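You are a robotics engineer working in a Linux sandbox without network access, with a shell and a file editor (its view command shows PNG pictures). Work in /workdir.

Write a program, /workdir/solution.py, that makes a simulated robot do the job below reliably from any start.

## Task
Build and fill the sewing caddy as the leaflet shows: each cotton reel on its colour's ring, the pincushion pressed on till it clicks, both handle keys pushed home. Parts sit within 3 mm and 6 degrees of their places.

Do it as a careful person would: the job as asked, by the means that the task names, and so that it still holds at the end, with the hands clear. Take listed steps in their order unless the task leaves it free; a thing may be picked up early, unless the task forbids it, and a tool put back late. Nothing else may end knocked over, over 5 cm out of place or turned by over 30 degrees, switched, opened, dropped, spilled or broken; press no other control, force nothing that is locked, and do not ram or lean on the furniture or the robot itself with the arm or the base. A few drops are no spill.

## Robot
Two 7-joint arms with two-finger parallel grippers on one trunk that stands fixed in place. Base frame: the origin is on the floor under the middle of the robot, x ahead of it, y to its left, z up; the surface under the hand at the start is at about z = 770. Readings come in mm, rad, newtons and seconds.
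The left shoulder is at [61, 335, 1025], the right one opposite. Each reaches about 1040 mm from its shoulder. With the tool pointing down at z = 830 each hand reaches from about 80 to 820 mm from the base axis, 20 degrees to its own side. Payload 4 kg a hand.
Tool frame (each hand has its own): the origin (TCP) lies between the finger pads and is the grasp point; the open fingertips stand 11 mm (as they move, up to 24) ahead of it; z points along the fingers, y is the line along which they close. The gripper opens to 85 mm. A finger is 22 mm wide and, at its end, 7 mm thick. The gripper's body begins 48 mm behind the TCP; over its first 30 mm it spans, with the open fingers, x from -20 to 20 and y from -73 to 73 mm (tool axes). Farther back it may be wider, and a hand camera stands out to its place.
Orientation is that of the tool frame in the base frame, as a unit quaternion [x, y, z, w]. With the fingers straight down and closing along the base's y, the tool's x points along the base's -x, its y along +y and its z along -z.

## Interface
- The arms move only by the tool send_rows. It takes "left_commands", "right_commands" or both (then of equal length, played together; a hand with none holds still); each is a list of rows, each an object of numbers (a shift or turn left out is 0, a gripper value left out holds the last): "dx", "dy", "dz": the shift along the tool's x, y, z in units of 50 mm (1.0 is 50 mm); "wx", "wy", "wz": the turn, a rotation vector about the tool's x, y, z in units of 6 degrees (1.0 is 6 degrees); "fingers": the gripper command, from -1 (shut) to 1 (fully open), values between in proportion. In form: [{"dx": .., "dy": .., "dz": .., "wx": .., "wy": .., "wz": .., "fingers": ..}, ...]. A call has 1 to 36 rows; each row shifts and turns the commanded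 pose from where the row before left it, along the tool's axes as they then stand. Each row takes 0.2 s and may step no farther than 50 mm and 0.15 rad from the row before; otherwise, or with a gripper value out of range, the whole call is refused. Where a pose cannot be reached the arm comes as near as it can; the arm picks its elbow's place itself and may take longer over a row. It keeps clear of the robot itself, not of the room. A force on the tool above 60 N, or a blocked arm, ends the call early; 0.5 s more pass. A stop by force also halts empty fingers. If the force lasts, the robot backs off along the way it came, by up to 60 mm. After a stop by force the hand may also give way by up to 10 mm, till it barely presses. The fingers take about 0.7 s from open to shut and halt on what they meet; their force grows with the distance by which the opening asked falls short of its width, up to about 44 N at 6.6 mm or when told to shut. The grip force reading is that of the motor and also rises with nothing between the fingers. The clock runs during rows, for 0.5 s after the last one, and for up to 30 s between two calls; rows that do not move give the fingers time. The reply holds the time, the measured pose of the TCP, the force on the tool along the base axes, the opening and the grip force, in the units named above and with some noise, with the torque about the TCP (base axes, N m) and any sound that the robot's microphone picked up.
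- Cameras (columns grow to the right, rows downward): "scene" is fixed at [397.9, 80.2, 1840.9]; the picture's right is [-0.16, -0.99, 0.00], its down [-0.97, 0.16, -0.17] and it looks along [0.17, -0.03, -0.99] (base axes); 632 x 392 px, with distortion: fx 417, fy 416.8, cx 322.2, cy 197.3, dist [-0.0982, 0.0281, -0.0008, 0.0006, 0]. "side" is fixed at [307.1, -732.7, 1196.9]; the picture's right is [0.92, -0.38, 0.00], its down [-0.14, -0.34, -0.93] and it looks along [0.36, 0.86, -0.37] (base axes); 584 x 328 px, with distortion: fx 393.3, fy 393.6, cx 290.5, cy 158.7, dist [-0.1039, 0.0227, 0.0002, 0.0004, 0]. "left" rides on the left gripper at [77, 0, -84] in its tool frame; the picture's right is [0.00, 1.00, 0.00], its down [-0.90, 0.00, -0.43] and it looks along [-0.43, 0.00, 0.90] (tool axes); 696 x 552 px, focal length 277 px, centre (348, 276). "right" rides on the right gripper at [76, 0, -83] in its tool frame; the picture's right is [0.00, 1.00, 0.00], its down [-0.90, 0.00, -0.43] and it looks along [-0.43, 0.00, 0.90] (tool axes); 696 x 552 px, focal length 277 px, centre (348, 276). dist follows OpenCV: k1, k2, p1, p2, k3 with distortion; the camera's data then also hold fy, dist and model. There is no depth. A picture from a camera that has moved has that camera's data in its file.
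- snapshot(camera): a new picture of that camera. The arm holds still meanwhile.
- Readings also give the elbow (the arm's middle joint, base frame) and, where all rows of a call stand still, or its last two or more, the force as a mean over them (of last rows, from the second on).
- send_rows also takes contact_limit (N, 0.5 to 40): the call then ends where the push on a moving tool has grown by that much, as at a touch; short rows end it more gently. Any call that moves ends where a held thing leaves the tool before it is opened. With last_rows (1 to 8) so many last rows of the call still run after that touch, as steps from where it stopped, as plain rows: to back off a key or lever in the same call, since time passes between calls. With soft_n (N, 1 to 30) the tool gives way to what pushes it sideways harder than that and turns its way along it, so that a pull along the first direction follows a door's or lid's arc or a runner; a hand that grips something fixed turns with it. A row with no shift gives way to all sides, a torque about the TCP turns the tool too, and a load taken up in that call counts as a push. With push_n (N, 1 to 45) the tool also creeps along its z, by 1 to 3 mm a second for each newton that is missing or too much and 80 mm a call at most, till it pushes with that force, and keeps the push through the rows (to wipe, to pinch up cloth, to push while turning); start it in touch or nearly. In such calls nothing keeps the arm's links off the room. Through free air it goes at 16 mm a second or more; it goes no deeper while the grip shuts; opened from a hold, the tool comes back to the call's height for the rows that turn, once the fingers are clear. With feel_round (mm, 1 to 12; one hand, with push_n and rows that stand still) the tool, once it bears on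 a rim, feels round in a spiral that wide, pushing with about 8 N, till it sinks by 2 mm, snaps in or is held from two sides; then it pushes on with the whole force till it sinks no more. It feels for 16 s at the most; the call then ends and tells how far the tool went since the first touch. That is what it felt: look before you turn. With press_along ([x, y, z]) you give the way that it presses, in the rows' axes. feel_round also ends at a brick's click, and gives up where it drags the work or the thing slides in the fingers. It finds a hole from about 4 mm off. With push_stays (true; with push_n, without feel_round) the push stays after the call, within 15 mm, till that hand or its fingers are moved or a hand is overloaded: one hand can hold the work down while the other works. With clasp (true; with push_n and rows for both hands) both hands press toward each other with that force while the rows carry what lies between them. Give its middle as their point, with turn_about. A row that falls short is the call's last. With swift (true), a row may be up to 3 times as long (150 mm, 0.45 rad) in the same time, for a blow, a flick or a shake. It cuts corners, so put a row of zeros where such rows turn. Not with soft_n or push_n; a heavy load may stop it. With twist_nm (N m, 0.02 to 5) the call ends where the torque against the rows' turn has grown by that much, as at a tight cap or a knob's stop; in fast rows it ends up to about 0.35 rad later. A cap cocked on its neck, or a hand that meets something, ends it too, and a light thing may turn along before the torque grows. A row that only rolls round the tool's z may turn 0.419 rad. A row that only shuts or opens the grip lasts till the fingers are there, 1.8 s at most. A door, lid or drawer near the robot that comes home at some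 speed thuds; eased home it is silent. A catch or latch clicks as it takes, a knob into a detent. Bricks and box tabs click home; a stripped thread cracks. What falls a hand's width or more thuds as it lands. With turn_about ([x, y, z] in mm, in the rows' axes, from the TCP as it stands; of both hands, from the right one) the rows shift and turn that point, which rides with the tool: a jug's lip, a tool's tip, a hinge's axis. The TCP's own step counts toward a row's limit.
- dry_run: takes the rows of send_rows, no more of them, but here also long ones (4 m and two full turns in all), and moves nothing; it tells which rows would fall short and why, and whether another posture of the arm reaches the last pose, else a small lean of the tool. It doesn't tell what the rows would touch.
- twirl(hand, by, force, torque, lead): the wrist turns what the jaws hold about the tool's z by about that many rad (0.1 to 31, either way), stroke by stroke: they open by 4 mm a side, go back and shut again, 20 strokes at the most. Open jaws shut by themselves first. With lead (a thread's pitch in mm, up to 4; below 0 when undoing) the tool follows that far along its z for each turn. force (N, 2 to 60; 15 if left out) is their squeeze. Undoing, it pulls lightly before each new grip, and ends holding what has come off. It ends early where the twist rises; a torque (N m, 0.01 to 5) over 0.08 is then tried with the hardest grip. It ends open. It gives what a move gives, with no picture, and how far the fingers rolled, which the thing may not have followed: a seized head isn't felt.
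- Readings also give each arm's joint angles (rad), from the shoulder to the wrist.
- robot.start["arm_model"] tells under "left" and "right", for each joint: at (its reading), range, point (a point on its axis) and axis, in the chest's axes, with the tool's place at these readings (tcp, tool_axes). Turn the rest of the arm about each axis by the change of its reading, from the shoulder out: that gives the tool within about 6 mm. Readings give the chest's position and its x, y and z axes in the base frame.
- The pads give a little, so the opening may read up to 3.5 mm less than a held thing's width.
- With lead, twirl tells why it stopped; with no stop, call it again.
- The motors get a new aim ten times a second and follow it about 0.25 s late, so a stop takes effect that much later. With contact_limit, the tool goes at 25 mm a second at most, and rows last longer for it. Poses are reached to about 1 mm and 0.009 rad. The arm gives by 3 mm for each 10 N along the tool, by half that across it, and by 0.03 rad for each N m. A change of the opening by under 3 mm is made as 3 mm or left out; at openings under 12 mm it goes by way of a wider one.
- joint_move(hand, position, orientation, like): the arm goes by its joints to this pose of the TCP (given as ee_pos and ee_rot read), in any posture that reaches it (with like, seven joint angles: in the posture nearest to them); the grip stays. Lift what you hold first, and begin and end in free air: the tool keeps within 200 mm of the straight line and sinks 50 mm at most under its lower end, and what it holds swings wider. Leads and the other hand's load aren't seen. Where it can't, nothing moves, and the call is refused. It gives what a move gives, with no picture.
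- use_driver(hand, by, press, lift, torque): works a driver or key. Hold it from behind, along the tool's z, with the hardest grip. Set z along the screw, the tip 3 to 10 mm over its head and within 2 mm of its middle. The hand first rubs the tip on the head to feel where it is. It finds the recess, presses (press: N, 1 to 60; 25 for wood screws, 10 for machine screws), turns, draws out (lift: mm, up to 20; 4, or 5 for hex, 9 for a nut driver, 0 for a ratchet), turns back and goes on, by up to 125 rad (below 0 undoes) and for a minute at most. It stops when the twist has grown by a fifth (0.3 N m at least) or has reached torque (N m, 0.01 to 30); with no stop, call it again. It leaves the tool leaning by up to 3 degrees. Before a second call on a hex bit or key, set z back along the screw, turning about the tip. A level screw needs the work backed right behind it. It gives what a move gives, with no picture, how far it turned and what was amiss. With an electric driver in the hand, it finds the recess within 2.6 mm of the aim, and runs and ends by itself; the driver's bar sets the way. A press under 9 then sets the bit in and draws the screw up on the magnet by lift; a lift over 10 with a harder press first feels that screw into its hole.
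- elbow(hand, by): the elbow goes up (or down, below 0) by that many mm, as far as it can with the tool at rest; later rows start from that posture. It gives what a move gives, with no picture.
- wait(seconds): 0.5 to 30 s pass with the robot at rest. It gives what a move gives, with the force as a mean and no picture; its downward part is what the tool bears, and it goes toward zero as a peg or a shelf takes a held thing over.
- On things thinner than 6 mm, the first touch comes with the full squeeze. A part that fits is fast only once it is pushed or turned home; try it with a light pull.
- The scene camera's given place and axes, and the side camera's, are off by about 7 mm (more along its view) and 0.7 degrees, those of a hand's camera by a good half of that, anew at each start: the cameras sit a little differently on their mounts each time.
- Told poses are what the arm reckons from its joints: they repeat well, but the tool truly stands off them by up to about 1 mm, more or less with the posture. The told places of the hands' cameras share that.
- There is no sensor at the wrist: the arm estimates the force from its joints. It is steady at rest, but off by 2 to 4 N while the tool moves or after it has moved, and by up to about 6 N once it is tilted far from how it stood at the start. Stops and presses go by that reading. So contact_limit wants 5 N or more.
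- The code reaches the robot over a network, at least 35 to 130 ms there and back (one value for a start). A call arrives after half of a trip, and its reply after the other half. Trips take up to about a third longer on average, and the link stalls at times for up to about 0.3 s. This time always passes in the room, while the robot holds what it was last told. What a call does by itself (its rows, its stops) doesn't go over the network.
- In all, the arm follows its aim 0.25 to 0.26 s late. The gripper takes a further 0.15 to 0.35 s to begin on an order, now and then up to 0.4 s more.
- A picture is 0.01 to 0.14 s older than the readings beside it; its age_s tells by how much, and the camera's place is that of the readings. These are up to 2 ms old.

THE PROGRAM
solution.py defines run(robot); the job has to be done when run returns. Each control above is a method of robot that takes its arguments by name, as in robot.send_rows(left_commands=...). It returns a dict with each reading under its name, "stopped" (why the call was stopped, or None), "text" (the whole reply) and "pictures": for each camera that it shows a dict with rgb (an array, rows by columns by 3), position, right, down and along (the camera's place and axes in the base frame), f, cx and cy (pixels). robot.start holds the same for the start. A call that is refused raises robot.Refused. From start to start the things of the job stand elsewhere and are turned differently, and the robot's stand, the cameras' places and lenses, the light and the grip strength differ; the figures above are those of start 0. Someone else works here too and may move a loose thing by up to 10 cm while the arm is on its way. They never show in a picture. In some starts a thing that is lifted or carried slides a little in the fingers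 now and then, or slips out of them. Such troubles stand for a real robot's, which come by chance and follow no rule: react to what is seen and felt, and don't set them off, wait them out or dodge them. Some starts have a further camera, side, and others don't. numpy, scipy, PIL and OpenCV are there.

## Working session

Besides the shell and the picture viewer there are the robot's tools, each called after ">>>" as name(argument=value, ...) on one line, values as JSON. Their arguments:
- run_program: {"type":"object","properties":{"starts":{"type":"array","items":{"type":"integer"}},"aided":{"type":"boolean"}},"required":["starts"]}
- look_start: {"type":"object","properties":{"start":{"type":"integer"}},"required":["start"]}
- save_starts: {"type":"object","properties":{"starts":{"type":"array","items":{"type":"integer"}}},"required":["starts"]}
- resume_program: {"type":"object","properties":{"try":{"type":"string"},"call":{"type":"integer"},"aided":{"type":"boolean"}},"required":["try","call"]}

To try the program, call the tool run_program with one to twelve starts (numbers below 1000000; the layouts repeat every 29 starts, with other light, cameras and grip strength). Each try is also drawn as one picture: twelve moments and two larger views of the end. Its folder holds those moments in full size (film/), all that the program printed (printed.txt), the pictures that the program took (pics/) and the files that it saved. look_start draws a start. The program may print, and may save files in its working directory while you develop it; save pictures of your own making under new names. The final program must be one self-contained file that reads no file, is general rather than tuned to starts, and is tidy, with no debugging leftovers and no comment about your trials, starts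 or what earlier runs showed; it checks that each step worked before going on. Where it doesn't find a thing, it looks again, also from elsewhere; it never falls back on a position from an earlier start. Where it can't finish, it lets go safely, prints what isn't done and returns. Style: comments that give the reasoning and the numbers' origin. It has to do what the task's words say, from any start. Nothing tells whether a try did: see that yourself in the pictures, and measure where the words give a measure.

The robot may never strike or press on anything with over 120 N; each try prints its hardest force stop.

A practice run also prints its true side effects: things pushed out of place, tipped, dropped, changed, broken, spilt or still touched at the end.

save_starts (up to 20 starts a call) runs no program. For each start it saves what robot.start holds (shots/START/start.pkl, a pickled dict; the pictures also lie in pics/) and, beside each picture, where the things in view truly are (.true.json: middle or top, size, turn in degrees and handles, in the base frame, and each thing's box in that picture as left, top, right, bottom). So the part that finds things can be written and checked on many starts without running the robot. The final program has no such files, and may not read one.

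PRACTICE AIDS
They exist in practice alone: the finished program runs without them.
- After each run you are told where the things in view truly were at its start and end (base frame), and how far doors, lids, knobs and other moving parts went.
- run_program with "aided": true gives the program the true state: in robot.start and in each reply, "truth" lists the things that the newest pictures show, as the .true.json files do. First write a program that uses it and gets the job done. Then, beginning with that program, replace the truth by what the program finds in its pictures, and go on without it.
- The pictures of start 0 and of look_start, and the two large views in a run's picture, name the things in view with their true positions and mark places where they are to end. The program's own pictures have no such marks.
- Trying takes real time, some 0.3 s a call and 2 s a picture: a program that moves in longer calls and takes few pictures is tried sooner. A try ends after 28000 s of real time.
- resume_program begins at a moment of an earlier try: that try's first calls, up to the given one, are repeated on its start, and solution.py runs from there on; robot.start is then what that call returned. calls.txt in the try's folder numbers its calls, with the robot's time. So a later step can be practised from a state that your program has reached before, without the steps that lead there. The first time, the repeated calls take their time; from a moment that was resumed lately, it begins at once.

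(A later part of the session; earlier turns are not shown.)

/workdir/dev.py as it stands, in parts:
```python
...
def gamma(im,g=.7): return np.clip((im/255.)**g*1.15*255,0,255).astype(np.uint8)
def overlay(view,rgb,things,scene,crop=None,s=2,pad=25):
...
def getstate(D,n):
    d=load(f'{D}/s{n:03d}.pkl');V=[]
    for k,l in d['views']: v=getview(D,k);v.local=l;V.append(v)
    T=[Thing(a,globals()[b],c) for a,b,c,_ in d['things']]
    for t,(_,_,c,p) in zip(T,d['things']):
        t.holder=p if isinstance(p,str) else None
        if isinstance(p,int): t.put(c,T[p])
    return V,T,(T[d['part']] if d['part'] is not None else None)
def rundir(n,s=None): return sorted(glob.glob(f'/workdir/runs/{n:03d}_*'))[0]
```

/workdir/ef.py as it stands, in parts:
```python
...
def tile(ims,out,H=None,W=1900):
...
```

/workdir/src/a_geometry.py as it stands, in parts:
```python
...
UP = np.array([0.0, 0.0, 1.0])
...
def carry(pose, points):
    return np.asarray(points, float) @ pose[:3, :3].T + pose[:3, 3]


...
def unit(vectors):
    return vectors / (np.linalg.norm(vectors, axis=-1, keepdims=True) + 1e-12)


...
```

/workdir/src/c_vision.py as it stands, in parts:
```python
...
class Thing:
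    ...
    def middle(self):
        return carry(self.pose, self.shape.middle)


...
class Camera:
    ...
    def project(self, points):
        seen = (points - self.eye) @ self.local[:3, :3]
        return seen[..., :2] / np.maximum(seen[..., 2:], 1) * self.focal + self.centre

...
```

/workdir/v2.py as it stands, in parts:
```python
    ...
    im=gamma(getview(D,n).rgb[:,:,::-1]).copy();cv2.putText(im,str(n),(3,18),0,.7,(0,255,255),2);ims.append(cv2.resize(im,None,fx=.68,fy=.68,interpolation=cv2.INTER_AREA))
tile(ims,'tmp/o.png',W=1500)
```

>>> run_program(starts=[0,1,2,3])

```text
start 0: the program ran to its end; ended at 87 s after 55 calls; force stops 0; side effects: none; picture: runs/011_start0/film.png
truly, at the start (base frame, mm): sewing caddy base middle [562.0, 27.0, 795.0], turned 170.0 degrees; caddy divider middle [635.0, 439.0, 802.0], turned -93.0 degrees; caddy upright middle [695.0, 504.0, 845.0], turned -114.0 degrees; handle key middle [547.0, 443.0, 803.0], turned -3.0 degrees; caddy divider middle [632.0, 379.0, 802.0], turned -93.0 degrees; caddy upright middle [722.0, 375.0, 851.0], turned -93.0 degrees; handle key middle [544.0, 383.0, 803.0], turned -3.0 degrees; caddy handle bar middle [634.0, 301.0, 812.0], turned -3.0 degrees; spool pin middle [653.0, -148.0, 817.0], turned -79.0 degrees; red cotton reel middle [612.0, -278.0, 820.0], turned -79.0 degrees; spool pin middle [661.0, -189.0, 817.0], turned -79.0 degrees; yellow cotton reel middle [533.0, -183.0, 820.0], turned -79.0 degrees; spool pin middle [669.0, -231.0, 817.0], turned -79.0 degrees; green cotton reel middle [560.0, -325.0, 820.0], turned -79.0 degrees; spool pin middle [677.0, -272.0, 817.0], turned -79.0 degrees; blue cotton reel middle [598.0, -207.0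, 820.0], turned -79.0 degrees
truly, at the end (base frame, mm): sewing caddy base middle [562.0, 27.0, 795.0], turned 170.0 degrees; caddy divider middle [635.0, 439.0, 802.0], turned -93.0 degrees; caddy upright middle [695.0, 504.0, 845.0], turned -114.0 degrees; handle key middle [547.0, 443.0, 803.0], turned -3.0 degrees; caddy divider middle [632.0, 379.0, 802.0], turned -93.0 degrees; caddy upright middle [722.0, 375.0, 851.0], turned -93.0 degrees; handle key middle [544.0, 383.0, 803.0], turned -3.0 degrees; caddy handle bar middle [634.0, 301.0, 812.0], turned -3.0 degrees; spool pin middle [653.0, -148.0, 817.0], turned -79.0 degrees; red cotton reel middle [612.0, -278.0, 820.0], turned -79.0 degrees; spool pin middle [661.0, -189.0, 817.0], turned -79.0 degrees; yellow cotton reel middle [533.0, -183.0, 820.0], turned -79.0 degrees; spool pin middle [669.0, -231.0, 817.0], turned -79.0 degrees; green cotton reel middle [560.0, -325.0, 820.0], turned -79.0 degrees; spool pin middle [677.0, -272.0, 817.0], turned -79.0 degrees; blue cotton reel middle [598.0, -207.0, 820.0], turned -79.0 degrees

start 1: the program ran to its end; ended at 94 s after 56 calls; force stops 0; side effects: none; picture: runs/011_start1/film.png
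truly, at the start (base frame, mm): sewing caddy base middle [546.0, 133.0, 795.0], turned 13.0 degrees; caddy divider middle [630.0, 453.0, 802.0], turned -88.0 degrees; caddy upright middle [688.0, 502.0, 845.0], turned 144.0 degrees; handle key middle [542.0, 449.0, 803.0], turned 2.0 degrees; caddy divider middle [632.0, 393.0, 802.0], turned -88.0 degrees; caddy upright middle [722.0, 396.0, 851.0], turned -88.0 degrees; handle key middle [544.0, 389.0, 803.0], turned 2.0 degrees; caddy handle bar middle [640.0, 315.0, 812.0], turned 2.0 degrees; spool pin middle [702.0, -155.0, 817.0], turned -74.0 degrees; red cotton reel middle [673.0, -288.0, 820.0], turned -74.0 degrees; spool pin middle [714.0, -195.0, 817.0], turned -74.0 degrees; yellow cotton reel middle [585.0, -202.0, 820.0], turned -74.0 degrees; spool pin middle [726.0, -235.0, 817.0], turned -74.0 degrees; green cotton reel middle [626.0, -340.0, 820.0], turned -74.0 degrees; spool pin middle [737.0, -276.0, 817.0], turned -74.0 degrees; blue cotton reel middle [653.0, -219.0, 820.0], turned -74.0 degrees
truly, at the end (base frame, mm): sewing caddy base middle [545.0, 132.0, 795.0], turned 13.0 degrees; caddy divider middle [630.0, 453.0, 802.0], turned -88.0 degrees; caddy upright middle [688.0, 502.0, 845.0], turned 144.0 degrees; handle key middle [542.0, 449.0, 803.0], turned 2.0 degrees; caddy divider middle [632.0, 393.0, 802.0], turned -88.0 degrees; caddy upright middle [722.0, 396.0, 851.0], turned -88.0 degrees; handle key middle [544.0, 389.0, 803.0], turned 2.0 degrees; caddy handle bar middle [640.0, 315.0, 812.0], turned 2.0 degrees; spool pin middle [702.0, -155.0, 817.0], turned -74.0 degrees; red cotton reel middle [673.0, -288.0, 820.0], turned -74.0 degrees; spool pin middle [714.0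, -195.0, 817.0], turned -74.0 degrees; yellow cotton reel middle [585.0, -202.0, 820.0], turned -74.0 degrees; spool pin middle [726.0, -235.0, 817.0], turned -74.0 degrees; green cotton reel middle [626.0, -340.0, 820.0], turned -74.0 degrees; spool pin middle [737.0, -276.0, 817.0], turned -74.0 degrees; blue cotton reel middle [653.0, -219.0, 820.0], turned -74.0 degrees

start 2: the program ran to its end; ended at 90 s after 58 calls; force stops 0; side effects: none; picture: runs/011_start2/film.png
truly, at the start (base frame, mm): sewing caddy base middle [663.0, 27.0, 795.0], turned -24.0 degrees; caddy divider middle [746.0, 346.0, 802.0], turned -92.0 degrees; caddy upright middle [735.0, 416.0, 845.0], turned 64.0 degrees; handle key middle [658.0, 348.0, 803.0], turned -2.0 degrees; caddy divider middle [745.0, 286.0, 802.0], turned -92.0 degrees; caddy upright middle [834.0, 283.0, 851.0], turned -92.0 degrees; handle key middle [657.0, 288.0, 803.0], turned -2.0 degrees; caddy handle bar middle [747.0, 208.0, 812.0], turned -2.0 degrees; spool pin middle [795.0, -253.0, 817.0], turned -107.0 degrees; red cotton reel middle [698.0, -349.0, 820.0], turned -107.0 degrees; spool pin middle [783.0, -293.0, 817.0], turned -107.0 degrees; yellow cotton reel middle [672.0, -228.0, 820.0], turned -107.0 degrees; spool pin middle [771.0, -333.0, 817.0], turned -107.0 degrees; green cotton reel middle [630.0, -366.0, 820.0], turned -107.0 degrees; spool pin middle [759.0, -373.0, 817.0], turned -107.0 degrees; blue cotton reel middle [719.0, -280.0, 820.0], turned -107.0 degrees
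truly, at the end (base frame, mm): sewing caddy base middle [663.0, 27.0, 795.0], turned -24.0 degrees; caddy divider middle [746.0, 346.0, 802.0], turned -92.0 degrees; caddy upright middle [735.0, 416.0, 845.0], turned 64.0 degrees; handle key middle [658.0, 348.0, 803.0], turned -2.0 degrees; caddy divider middle [745.0, 286.0, 802.0], turned -92.0 degrees; caddy upright middle [834.0, 283.0, 851.0], turned -92.0 degrees; handle key middle [657.0, 288.0, 803.0], turned -2.0 degrees; caddy handle bar middle [747.0, 208.0, 812.0], turned -2.0 degrees; spool pin middle [795.0, -253.0, 817.0], turned -107.0 degrees; red cotton reel middle [698.0, -349.0, 820.0], turned -107.0 degrees; spool pin middle [783.0, -293.0, 817.0], turned -107.0 degrees; yellow cotton reel middle [672.0, -228.0, 820.0], turned -107.0 degrees; spool pin middle [771.0, -333.0, 817.0], turned -107.0 degrees; green cotton reel middle [630.0, -366.0, 820.0], turned -107.0 degrees; spool pin middle [759.0, -373.0, 817.0], turned -107.0 degrees; blue cotton reel middle [719.0, -280.0, 820.0], turned -107.0 degrees

start 3: the program ran to its end; ended at 87 s after 57 calls; force stops 0; side effects: none; picture: runs/011_start3/film.png
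truly, at the start (base frame, mm): sewing caddy base middle [630.0, 5.0, 795.0], turned -35.0 degrees; caddy divider middle [628.0, 392.0, 802.0], turned -94.0 degrees; caddy upright middle [678.0, 453.0, 845.0], turned -53.0 degrees; handle key middle [540.0, 398.0, 803.0], turned -4.0 degrees; caddy divider middle [624.0, 332.0, 802.0], turned -94.0 degrees; caddy upright middle [714.0, 326.0, 851.0], turned -94.0 degrees; handle key middle [536.0, 338.0, 803.0], turned -4.0 degrees; caddy handle bar middle [624.0, 254.0, 812.0], turned -4.0 degrees; spool pin middle [699.0, -198.0, 817.0], turned -91.0 degrees; red cotton reel middle [632.0, -317.0, 820.0], turned -91.0 degrees; spool pin middle [698.0, -240.0, 817.0], turned -91.0 degrees; yellow cotton reel middle [574.0, -208.0, 820.0], turned -91.0 degrees; spool pin middle [698.0, -282.0, 817.0], turned -91.0 degrees; green cotton reel middle [572.0, -352.0, 820.0], turned -91.0 degrees; spool pin middle [697.0, -324.0, 817.0], turned -91.0 degrees; blue cotton reel middle [633.0, -245.0, 820.0], turned -91.0 degrees
truly, at the end (base frame, mm): sewing caddy base middle [630.0, 5.0, 795.0], turned -35.0 degrees; caddy divider middle [628.0, 392.0, 802.0], turned -94.0 degrees; caddy upright middle [678.0, 453.0, 845.0], turned -53.0 degrees; handle key middle [540.0, 398.0, 803.0], turned -4.0 degrees; caddy divider middle [624.0, 332.0, 802.0], turned -94.0 degrees; caddy upright middle [714.0, 326.0, 851.0], turned -94.0 degrees; handle key middle [536.0, 338.0, 803.0], turned -4.0 degrees; caddy handle bar middle [624.0, 254.0, 812.0], turned -4.0 degrees; spool pin middle [699.0, -198.0, 817.0], turned -91.0 degrees; red cotton reel middle [632.0, -317.0, 820.0], turned -91.0 degrees; spool pin middle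 [698.0, -240.0, 817.0], turned -91.0 degrees; yellow cotton reel middle [574.0, -208.0, 820.0], turned -91.0 degrees; spool pin middle [698.0, -282.0, 817.0], turned -91.0 degrees; green cotton reel middle [572.0, -352.0, 820.0], turned -91.0 degrees; spool pin middle [697.0, -324.0, 817.0], turned -91.0 degrees; blue cotton reel middle [633.0, -245.0, 820.0], turned -91.0 degrees
```

```bash
cd /workdir; for d in $(ls -d runs/* | tail -4); do echo $d; grep -v '^   \.\|^   view\|^colours' $d/log.txt | cut -c1-250; done
```

```text
runs/011_start0
START 1798362292.0
locate base 0.88 (557.17 28.31 799.31 | 169.73 -0.17 0.09)
calibrate left [ 1.87 -3.48 -5.24  0.22  0.03 -0.37] [0.86 0.85 0.86 0.88] (562.21 27.38 805.51 | 170.09 -0.05 -0.03)
calibrate right [  0.01   0.54 -12.21  -0.33  -0.53   0.13] [0.87 0.84 0.86 0.86] (562.57 26.99 805.76 | 169.84 0.10 0.06)
locate reel rack 0.64 (570.88 -249.33 793.22 | -79.07 -0.05 0.04)
locate wood rack 0.72 (635.09 369.10 794.47 | -92.40 -0.01 0.09)
racked [0.6542112302048709, 0.033081355754467384]
locate upright 0.82 (694.24 504.47 768.89 | 68.38 -0.08 -0.04)
leaflet 820.0
plan pincushion right tilt 10 w 44 cost 0.2 head 51 40
measure pincushion [ 0.51 67.  ] (-71.76 -95.44 -0.02 | -0.00 -0.00 0.00) (array([ 0.82, 84.  ]), '(570.73 -248.93 793.68 | -79.12 0.07 0.10)')
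line_up pincushion base (562.34 26.78 805.78 | 169.99 0.03 0.15) [array([  0.65, 266.  ]), array([  0.86, 513.  ])] held [-0.21  0.39  0.96 -0.06  0.9  -0.  ] [array([ 0.39, 73.  ]), array([ 0.46, 46.  ])] sd [0.04 0.04 0.11 0.16 0.08 0.31] watcher [
MOUTH pincushion 0 in [-0.51 -0.07 -3.55] [ 1.6 -0.1  2.1]
DEPTH pincushion 0.48 [-1.1 -1.1  4. ]
PRESSED pincushion 10 0.27 [-3.7 -3.1  9.5]
PRESSED pincushion 15 0.08 [-5.2 -3.6 14.3]
PRESSED pincushion 20 -0.51 [-4.6 -5.4 18.3]
PRESSED pincushion 25 -1.51 [-7.7 -6.6 24.4]
PRESSED pincushion 30 -1.6 [-9.5 -7.7 29.7]
PRESSED pincushion 35 -5.17 [-8.4 -8.  30.7]
CHECK pincushion [ 0.39 59.  ] [-0.19 -0.65  0.78] 0.44
END real 140.03 cpu 8.72
runs/011_start1
START 1798362287.68
locate base 0.83 (547.89 129.30 802.24 | 12.94 -0.12 -0.07)
calibrate left [-2.64 -0.34 -3.42 -0.27 -0.28  0.22] [0.86 0.88 0.86 0.88] (545.49 133.05 805.51 | 12.67 -0.12 0.01)
calibrate right [-0.44  0.74  2.74 -0.28 -0.29  0.2 ] [0.85 0.87 0.87 0.86] (545.29 132.96 805.75 | 12.21 -0.13 0.02)
locate reel rack 0.66 (628.79 -264.03 792.89 | -74.16 0.06 0.01)
locate wood rack 0.73 (636.87 383.77 794.50 | -87.79 0.13 0.10)
racked [0.6587536177701402, 0.05555906556476338]
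locate upright 0.77 (688.41 503.07 769.36 | 143.17 0.04 -0.01)
leaflet 815.0
plan pincushion right tilt 10 w 44 cost 0.6 head 16 62
measure pincushion [ 0.51 67.  ] (-71.99 -95.52 -0.02 | 0.00 -0.00 -0.00) (array([ 0.82, 81.  ]), '(628.63 -263.61 793.76 | -74.00 0.05 0.07)')
line_up pincushion base (545.13 132.75 805.78 | 12.15 -0.05 -0.04) [array([  0.9, 377. ]), array([  0.88, 671.  ])] held [ 0.58 -0.61 -1.07  0.11 -0.58  0.01] [array([ 0.44, 70.  ]), array([ 0.48, 49.  ])] sd [0.03 0.02 0.03 0.15 0.08 0.28] watcher [
MOUTH pincushion 0 in [-0.78  0.18 -2.82] [ 0.9  0.  -1.3]
DEPTH pincushion 2.1 [ 0.4 -0.3  0.1]
PRESSED pincushion 10 1.91 [-2.1 -3.   9.2]
PRESSED pincushion 15 1.72 [-3.6 -4.5 14.9]
PRESSED pincushion 20 0.13 [-4.5 -5.9 18.4]
PRESSED pincushion 25 -6.66 [-1.7 -3.7 17.8]
PRESSED pincushion 30 -10.93 [-4.4 -5.6 28.7]
PRESSED pincushion 35 -16.24 [-4.8 -7.2 34.9]
CHECK pincushion [ 0.37 45.  ] [-1.09 -0.67 -1.09] 0.69
END real 155.6 cpu 9.24
runs/011_start2
START 1798362290.68
locate base 0.86 (670.98 30.85 801.83 | -23.66 -0.42 -0.23)
calibrate left [ 5.28  2.91 -6.64 -0.22 -0.36 -0.  ] [0.88 0.9  0.9  0.89] (663.84 28.34 804.93 | -23.58 -0.23 -0.06)
calibrate right [-3.37 -1.52 -2.01  0.36  0.06 -0.46] [0.86 0.88 0.86 0.84] (663.03 27.36 805.62 | -24.08 -0.13 0.07)
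locate reel rack 0.66 (676.16 -304.03 792.52 | -106.83 0.01 0.08)
locate wood rack 0.78 (750.01 277.48 794.60 | -91.03 -0.04 0.25)
racked [0.6963305969839498, 0.052101484856561825]
locate upright 0.74 (734.29 416.67 769.14 | 65.19 -0.03 -0.03)
leaflet 925.0
plan pincushion right tilt 10 w 44 cost 0.4 head 13 76
measure pincushion [ 0.53 67.  ] (-71.82 -95.40 -0.01 | -0.00 -0.00 0.00) (array([ 0.84, 91.  ]), '(675.82 -303.63 793.45 | -106.74 0.09 0.14)')
line_up pincushion base (663.17 27.69 805.67 | -24.00 0.02 0.17) [array([  0.85, 439.  ]), array([  0.82, 405.  ])] held [ 0.6   0.02 -1.98 -0.1  -1.33 -0.02] [array([ 0.56, 67.  ]), array([ 0.26, 37.  ])] sd [0.03 0.02 0.03 0.11 0.08 0.22] watcher [
MOUTH pincushion 0 in [-0.49  0.35 -2.76] [ 0.1 -0.1 -0.3]
DEPTH pincushion 3.15 [ 0.  -0.4  0.6]
PRESSED pincushion 10 2.97 [-2.6 -2.6 10.4]
PRESSED pincushion 15 2.77 [-2.9 -3.2 14. ]
PRESSED pincushion 20 0.87 [-6.5 -5.1 19.7]
PRESSED pincushion 25 -3.22 [-5.  -3.9 21.1]
PRESSED pincushion 30 -8.0 [-6.2 -4.7 28.3]
PRESSED pincushion 35 -8.29 [-7.7 -6.4 34.1]
CHECK pincushion [ 0.56 55.  ] [ 0.59 -0.54  0.09] 0.72
END real 157.63 cpu 8.96
runs/011_start3
START 1798362291.35
locate base 0.84 (636.40 2.17 807.79 | -34.90 -0.41 0.13)
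calibrate left [-3.67  1.69 -1.54 -0.61 -0.02  0.48] [0.83 0.84 0.86 0.87] (630.47 5.30 807.51 | -35.26 -0.22 0.17)
calibrate right [-2.09  0.66 -1.51  0.29  0.01 -0.35] [0.8  0.85 0.84 0.81] (630.14 4.81 806.76 | -34.53 -0.13 0.17)
locate reel rack 0.63 (597.60 -280.73 794.77 | -90.35 -0.11 -0.04)
locate wood rack 0.77 (628.47 321.95 797.27 | -94.32 0.09 0.08)
racked [0.622430314581237, 0.04511222263790034]
locate upright 0.77 (678.70 453.11 770.65 | 125.84 -0.07 -0.02)
leaflet 810.0
plan pincushion right tilt 10 w 44 cost 0.2 head 20 65
measure pincushion [ 0.5 67. ] (-71.77 -95.10 -0.02 | 0.00 -0.01 0.00) (array([ 0.79, 88.  ]), '(598.37 -279.93 795.09 | -90.34 0.04 0.16)')
line_up pincushion base (630.92 5.25 806.84 | -34.58 -0.02 0.07) [array([  0.85, 453.  ]), array([  0.74, 349.  ])] held [ 0.39  0.4  -0.65 -0.02 -1.37  0.  ] [array([ 0.54, 76.  ]), array([ 0.23, 45.  ])] sd [0.03 0.02 0.04 0.11 0.07 0.23] watcher [
MOUTH pincushion 0 stop [ 0.98 -0.4   1.25] [-0.7 -0.6  0.3]
DEPTH pincushion 8.75 [-0.7 -0.6  0.3]
PRESSED pincushion 10 8.57 [-2.  -1.1 10.1]
PRESSED pincushion 15 0.46 [-4.9 -2.8  8.4]
PRESSED pincushion 20 0.46 [-7.7 -5.8 19.4]
PRESSED pincushion 25 0.46 [-9.2 -6.9 24.2]
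PRESSED pincushion 30 0.17 [-10.8  -8.4  30.2]
PRESSED pincushion 35 -2.62 [-10.   -8.4  32.2]
CHECK pincushion [ 0.54 53.  ] [ 0.76 -0.83 -1.49] 0.72
END real 144.22 cpu 9.2
```

```bash
cd /workdir; for d in $(ls -d runs/011*); do echo $d; n=$(grep -n '^line_up' $d/log.txt | head -1 | cut -d: -f1); sed -n "$((n+1)),\$p" $d/log.txt | grep '^   \.' | sed 's/room.*\] t / t /; s/the force on the tool changed by.*got/CONTACT/' | cut -c1-230 | tail -n +3 | head -14; done
```

```text
runs/011_start0
   . r 5 {'contact_limit': 6} [635.5  47.8 836.6] err [-0.2 -0.7 -0.6] 0.43 F [ 1.6 -0.1  2.1] w 42.9 43.4  t 72.3 116 
   . r 2 {'contact_limit': 7} [635.7  48.5 833.1] err [-0.   0.   1.4] 0.64 F [-1.1 -1.1  4. ] w 42.9 43.1  t 73.3 118 
   . r 4 {'push_n': 10} [635.8  48.8 832.9]  F [-3.7 -3.1  9.5] w 42.9 44.2  t 74.7 120 
   . r 4 {'push_n': 15} [635.8  48.7 832.7]  F [-5.2 -3.6 14.3] w 42.9 43.4  t 76.0 121 
   . r 4 {'push_n': 20} [636.2  48.8 832.1]  F [-4.6 -5.4 18.3] w 42.9 43.2  t 77.4 125 
   . r 4 {'push_n': 25} [635.6  48.  831.1]  F [-7.7 -6.6 24.4] w 42.9 43.6  t 78.8 127 ['heard: snap']
   . r 4 {'push_n': 30} [635.7  48.1 831. ]  F [-9.5 -7.7 29.7] w 42.9 43.5  t 80.2 129 
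   . r 4 {'push_n': 35} [636.7  49.3 827.4]  F [-8.4 -8.  30.7] w 42.9 43.6  t 81.6 131 
   . r 2 {'push_n': 1.5} [636.7  49.3 827.4]  F [-0.1 -0.3  9.2] w 42.9 43.5  t 82.5 133 
   . r 1  [636.7  49.2 827.4]  F [ 0.7 -0.1  1.9] w 50.0 0.1  t 84.6 136 
   . r 1  [636.7  49.2 827.5]  F [0.8 0.  1.8] w 50.0 0.1  t 85.4 137 
   . r 5  [636.   49.1 861. ] err [-0.7 -0.1 -5.8] 0.65 F [2.3 0.3 1. ] w 50.0 0.1  t 87.0 139 
runs/011_start1
   . r 4 {'contact_limit': 6} [481.6  78.  834.4] err [-0.4 -0.4  0.2] 0.37 F [ 0.9  0.  -1.3] w 42.9 30.7  t 78.1 124 
   . r 2 {'contact_limit': 7} [482.4  78.1 831.8] err [ 0.4 -0.3  3.1] 0.22 F [ 0.4 -0.3  0.1] w 42.9 29.7  t 79.4 126 ["stopped in row 2 (right hand): CONTACT"]
   . r 4 {'push_n': 10} [482.5  78.2 831.6]  F [-2.1 -3.   9.2] w 42.9 29.8  t 80.8 130 
   . r 4 {'push_n': 15} [482.6  78.5 831.4]  F [-3.6 -4.5 14.9] w 42.9 29.8  t 82.2 133 
   . r 4 {'push_n': 20} [482.3  77.7 829.8]  F [-4.5 -5.9 18.4] w 42.9 30.0  t 83.7 136 ['heard: snap']
   . r 4 {'push_n': 25} [483.3  79.7 823. ]  F [-1.7 -3.7 17.8] w 42.9 29.5  t 85.2 139 
   . r 4 {'push_n': 30} [483.6  80.7 818.7]  F [-4.4 -5.6 28.7] w 42.9 30.1  t 86.6 143 
   . r 4 {'push_n': 35} [484.   81.  813.4]  F [-4.8 -7.2 34.9] w 42.9 29.7  t 88.1 146 
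   . r 2 {'push_n': 1.5} [484.   81.1 813.5]  F [3.3 1.6 6.3] w 42.9 29.9  t 89.1 148 
   . r 1  [484.1  81.1 813.4]  F [ 1.2 -1.4 -1. ] w 49.9 0.1  t 90.7 152 
   . r 1  [484.1  81.1 813.4]  F [ 1.  -1.4 -1. ] w 49.9 0.1  t 91.5 153 
   . r 6  [482.3  78.9 850.2] err [-1.8 -2.2 -5.4] 0.41 F [ 0.2 -0.7 -2.1] w 49.9 0.1  t 93.3 155 
runs/011_start2
   . r 1 {'contact_limit': 8} [582.8  19.7 838.7] err [0.2 0.1 0. ] 0.37 F [-0.6  0.9 -0.6] w 42.2 24.7  t 71.5 121 
   . r 1 {'contact_limit': 8} [582.3  20.1 838.9] err [-0.3  0.5  0.2] 0.14 F [ 0.   1.2 -0.6] w 42.2 24.2  t 72.3 122 
   . r 1 {'contact_limit': 8} [583.2  18.9 838.7] err [ 0.6 -0.7  0. ] 0.10 F [-0.6  1.  -0.9] w 42.2 24.9  t 73.1 124 
   . r 5 {'contact_limit': 6} [582.2  19.3 833.9] err [-0.4 -0.3  0.2] 0.21 F [ 0.1 -0.1 -0.3] w 42.2 24.8  t 74.7 127 
   . r 2 {'contact_limit': 7} [582.2  19.5 832.3] err [-0.4 -0.1  4.1] 0.43 F [ 0.  -0.4  0.6] w 42.2 24.8  t 76.0 130 ["stopped in row 2 (right hand): CONTACT"]
   . r 4 {'push_n': 10} [582.5  19.6 832.1]  F [-2.6 -2.6 10.4] w 42.2 24.3  t 77.3 133 
   . r 4 {'push_n': 15} [582.5  19.7 831.9]  F [-2.9 -3.2 14. ] w 42.2 24.9  t 78.9 137 
   . r 4 {'push_n': 20} [582.3  19.3 830. ]  F [-6.5 -5.1 19.7] w 42.2 25.2  t 80.4 140 ['heard: snap']
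   . r 4 {'push_n': 25} [582.4  20.6 825.9]  F [-5.  -3.9 21.1] w 42.2 24.4  t 81.8 143 
   . r 4 {'push_n': 30} [582.8  21.7 821.1]  F [-6.2 -4.7 28.3] w 42.2 24.5  t 83.1 145 
   . r 4 {'push_n': 35} [582.9  21.7 820.8]  F [-7.7 -6.4 34.1] w 42.2 24.1  t 84.6 147 
   . r 2 {'push_n': 1.5} [582.8  21.8 820.9]  F [-0.2  0.4  9.1] w 41.9 24.4  t 85.6 149 
   . r 1  [583.2  21.3 821.6]  F [ 0.9 -1.1  2.2] w 49.2 0.0  t 87.5 153 
   . r 1  [583.1  21.3 821.6]  F [ 0.8 -1.2  2.4] w 49.2 0.0  t 88.3 154 
runs/011_start3
   . r 1 {'contact_limit': 8} [550.4  12.6 842.7] err [ 0.3 -0.3  0.3] 0.47 F [-0.8  0.1  0.8] w 42.8 44.3  t 70.3 114 
   . r 1 {'contact_limit': 8} [549.7  13.1 841.9] err [-0.4  0.2 -0.5] 0.49 F [ 0.3 -0.3  0.1] w 42.8 44.5  t 71.1 116 
   . r 1 {'contact_limit': 8} [550.   12.4 841.9] err [-0.1 -0.5 -0.5] 0.44 F [-0.5 -0.9 -0.6] w 42.8 45.1  t 71.8 117 
   . r 4 {'contact_limit': 6} [550.6  13.7 841.6] err [0.5 0.8 4.2] 0.42 F [-0.7 -0.6  0.3] w 42.8 44.4  t 73.4 120 ["stopped in row 4 (right hand): CONTACT"]
   . r 4 {'push_n': 10} [550.7  14.1 841.4]  F [-2.  -1.1 10.1] w 42.8 44.6  t 74.8 123 
   . r 4 {'push_n': 15} [549.5  12.6 833.3]  F [-4.9 -2.8  8.4] w 42.8 44.8  t 76.1 126 ['heard: snap']
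   . r 4 {'push_n': 20} [549.5  12.6 833.3]  F [-7.7 -5.8 19.4] w 42.8 45.0  t 77.5 128 
   . r 4 {'push_n': 25} [549.5  12.6 833.3]  F [-9.2 -6.9 24.2] w 42.8 44.5  t 78.8 131 
   . r 4 {'push_n': 30} [549.5  12.7 833. ]  F [-10.8  -8.4  30.2] w 42.8 45.2  t 80.2 134 
   . r 4 {'push_n': 35} [549.8  13.8 830.2]  F [-10.   -8.4  32.2] w 42.8 44.5  t 81.5 137 
   . r 2 {'push_n': 1.5} [549.9  13.8 830.2]  F [-2.7 -1.6  6.3] w 42.8 44.9  t 82.5 138 
   . r 1  [549.8  13.7 830.2]  F [ 0.1 -0.8  1.1] w 50.4 0.0  t 84.1 140 
   . r 1  [549.8  13.7 830.2]  F [ 0.  -0.9  1.2] w 50.4 0.0  t 84.8 141 
   . r 6  [551.3  12.9 868.8] err [ 1.5 -0.8 -1.7] 0.37 F [-1.  -0.3 -0.3] w 50.4 0.1  t 86.6 143 
```

```bash
cd /workdir; cat > v1.py <<'E'
from dev import *
ims=[]
for a in sys.argv[1:]:
    if '_' in a: D=glob.glob('/workdir/runs/*'+a.replace('_','_start'))[0];S=sorted(int(f[-7:-4]) for f in glob.glob(D+'/s*.pkl'));continue
    V,T,p=getstate(D,S[int(a)] if int(a)<0 else int(a))
    for v in V:
        im=overlay(v,v.rgb,[p],T,s=3,pad=26);k=370/max(im.shape[:2]);im=cv2.resize(im,None,fx=k,fy=k,interpolation=cv2.INTER_AREA if k<1 else cv2.INTER_CUBIC)
        cv2.putText(im,f'{v.number}',(3,14),0,.5,(0,255,255));ims.append(im)
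tile(ims,'tmp/o.png',W=1500)
E
python v1.py 011_0 -3 -2 -1 011_1 -3 -2 -1  011_2 -3 -2 -1  011_3 -3 -2 -1
```

```text
(no output)
```

View /workdir/tmp/o.png

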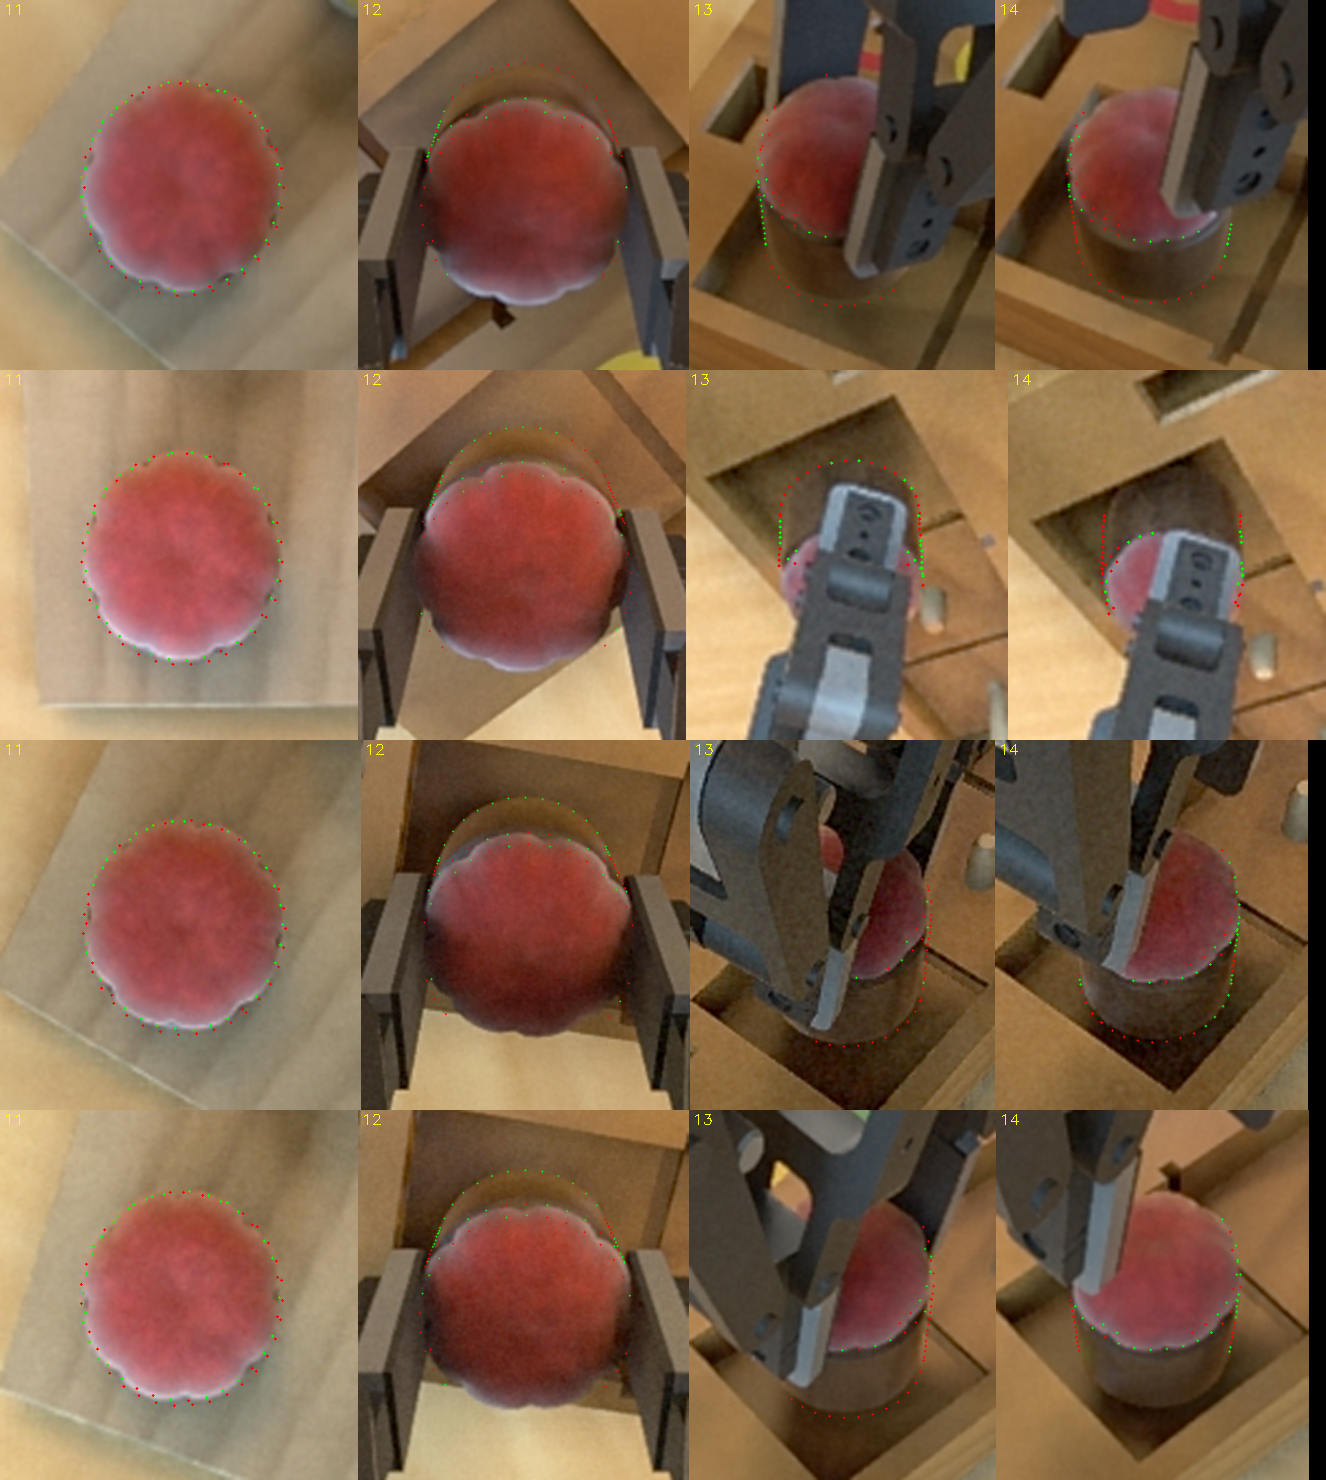

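```bash
cd /workdir
df -h /workdir | tail -1; ls runs/011_start1/pics | head -40 | tr '\n' ' '; python - <<'E'
from dev import *
D=rundir(10);ims=[]
for n,k,h in ((12,1,48),(16,1,48),(18,0,48),(29,1,52),(33,1,52),(71,1,85),(79,1,60),(83,1,30),(88,1,30),(87,0,30)):
    V,T,t=getstate(D,n);v=V[k];c=t.middle() if t.name!='handle bar' else carry(t.pose,[110,0,6])
    z=unit(c-v.eye);x=unit(np.cross(z,UP));y=np.cross(z,x);g=np.linspace(-h,h,370);P=c+g[None,:,None]*x+g[:,None,None]*y
    im=gamma(cv2.remap(v.rgb[:,:,::-1].copy(),*np.moveaxis(v.project(P).astype(np.float32),-1,0),cv2.INTER_CUBIC)).copy();ims.append(im)
tile(ims,'tmp/o.png',W=1850)
E
```

```text
/dev/vda        252G  2.1G   80G   3% /
000_left.json 000_left.png 000_right.json 000_right.png 000_scene.json 000_scene.png 000_side.json 000_side.png 005_right.json 005_right.png 008_left.json 008_left.png 010_left.json 010_left.png 013_left.json 013_left.png 015_left.json 015_left.png 018_left.json 018_left.png 020_right.json 020_right.png 024_right.json 024_right.png 027_right.json 027_right.png 029_right.json 029_right.png 032_left.json 032_left.png 034_right.json 034_right.png 051_right.json 051_right.png 052_left.json 052_left.png 070_left.json 070_left.png 
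```

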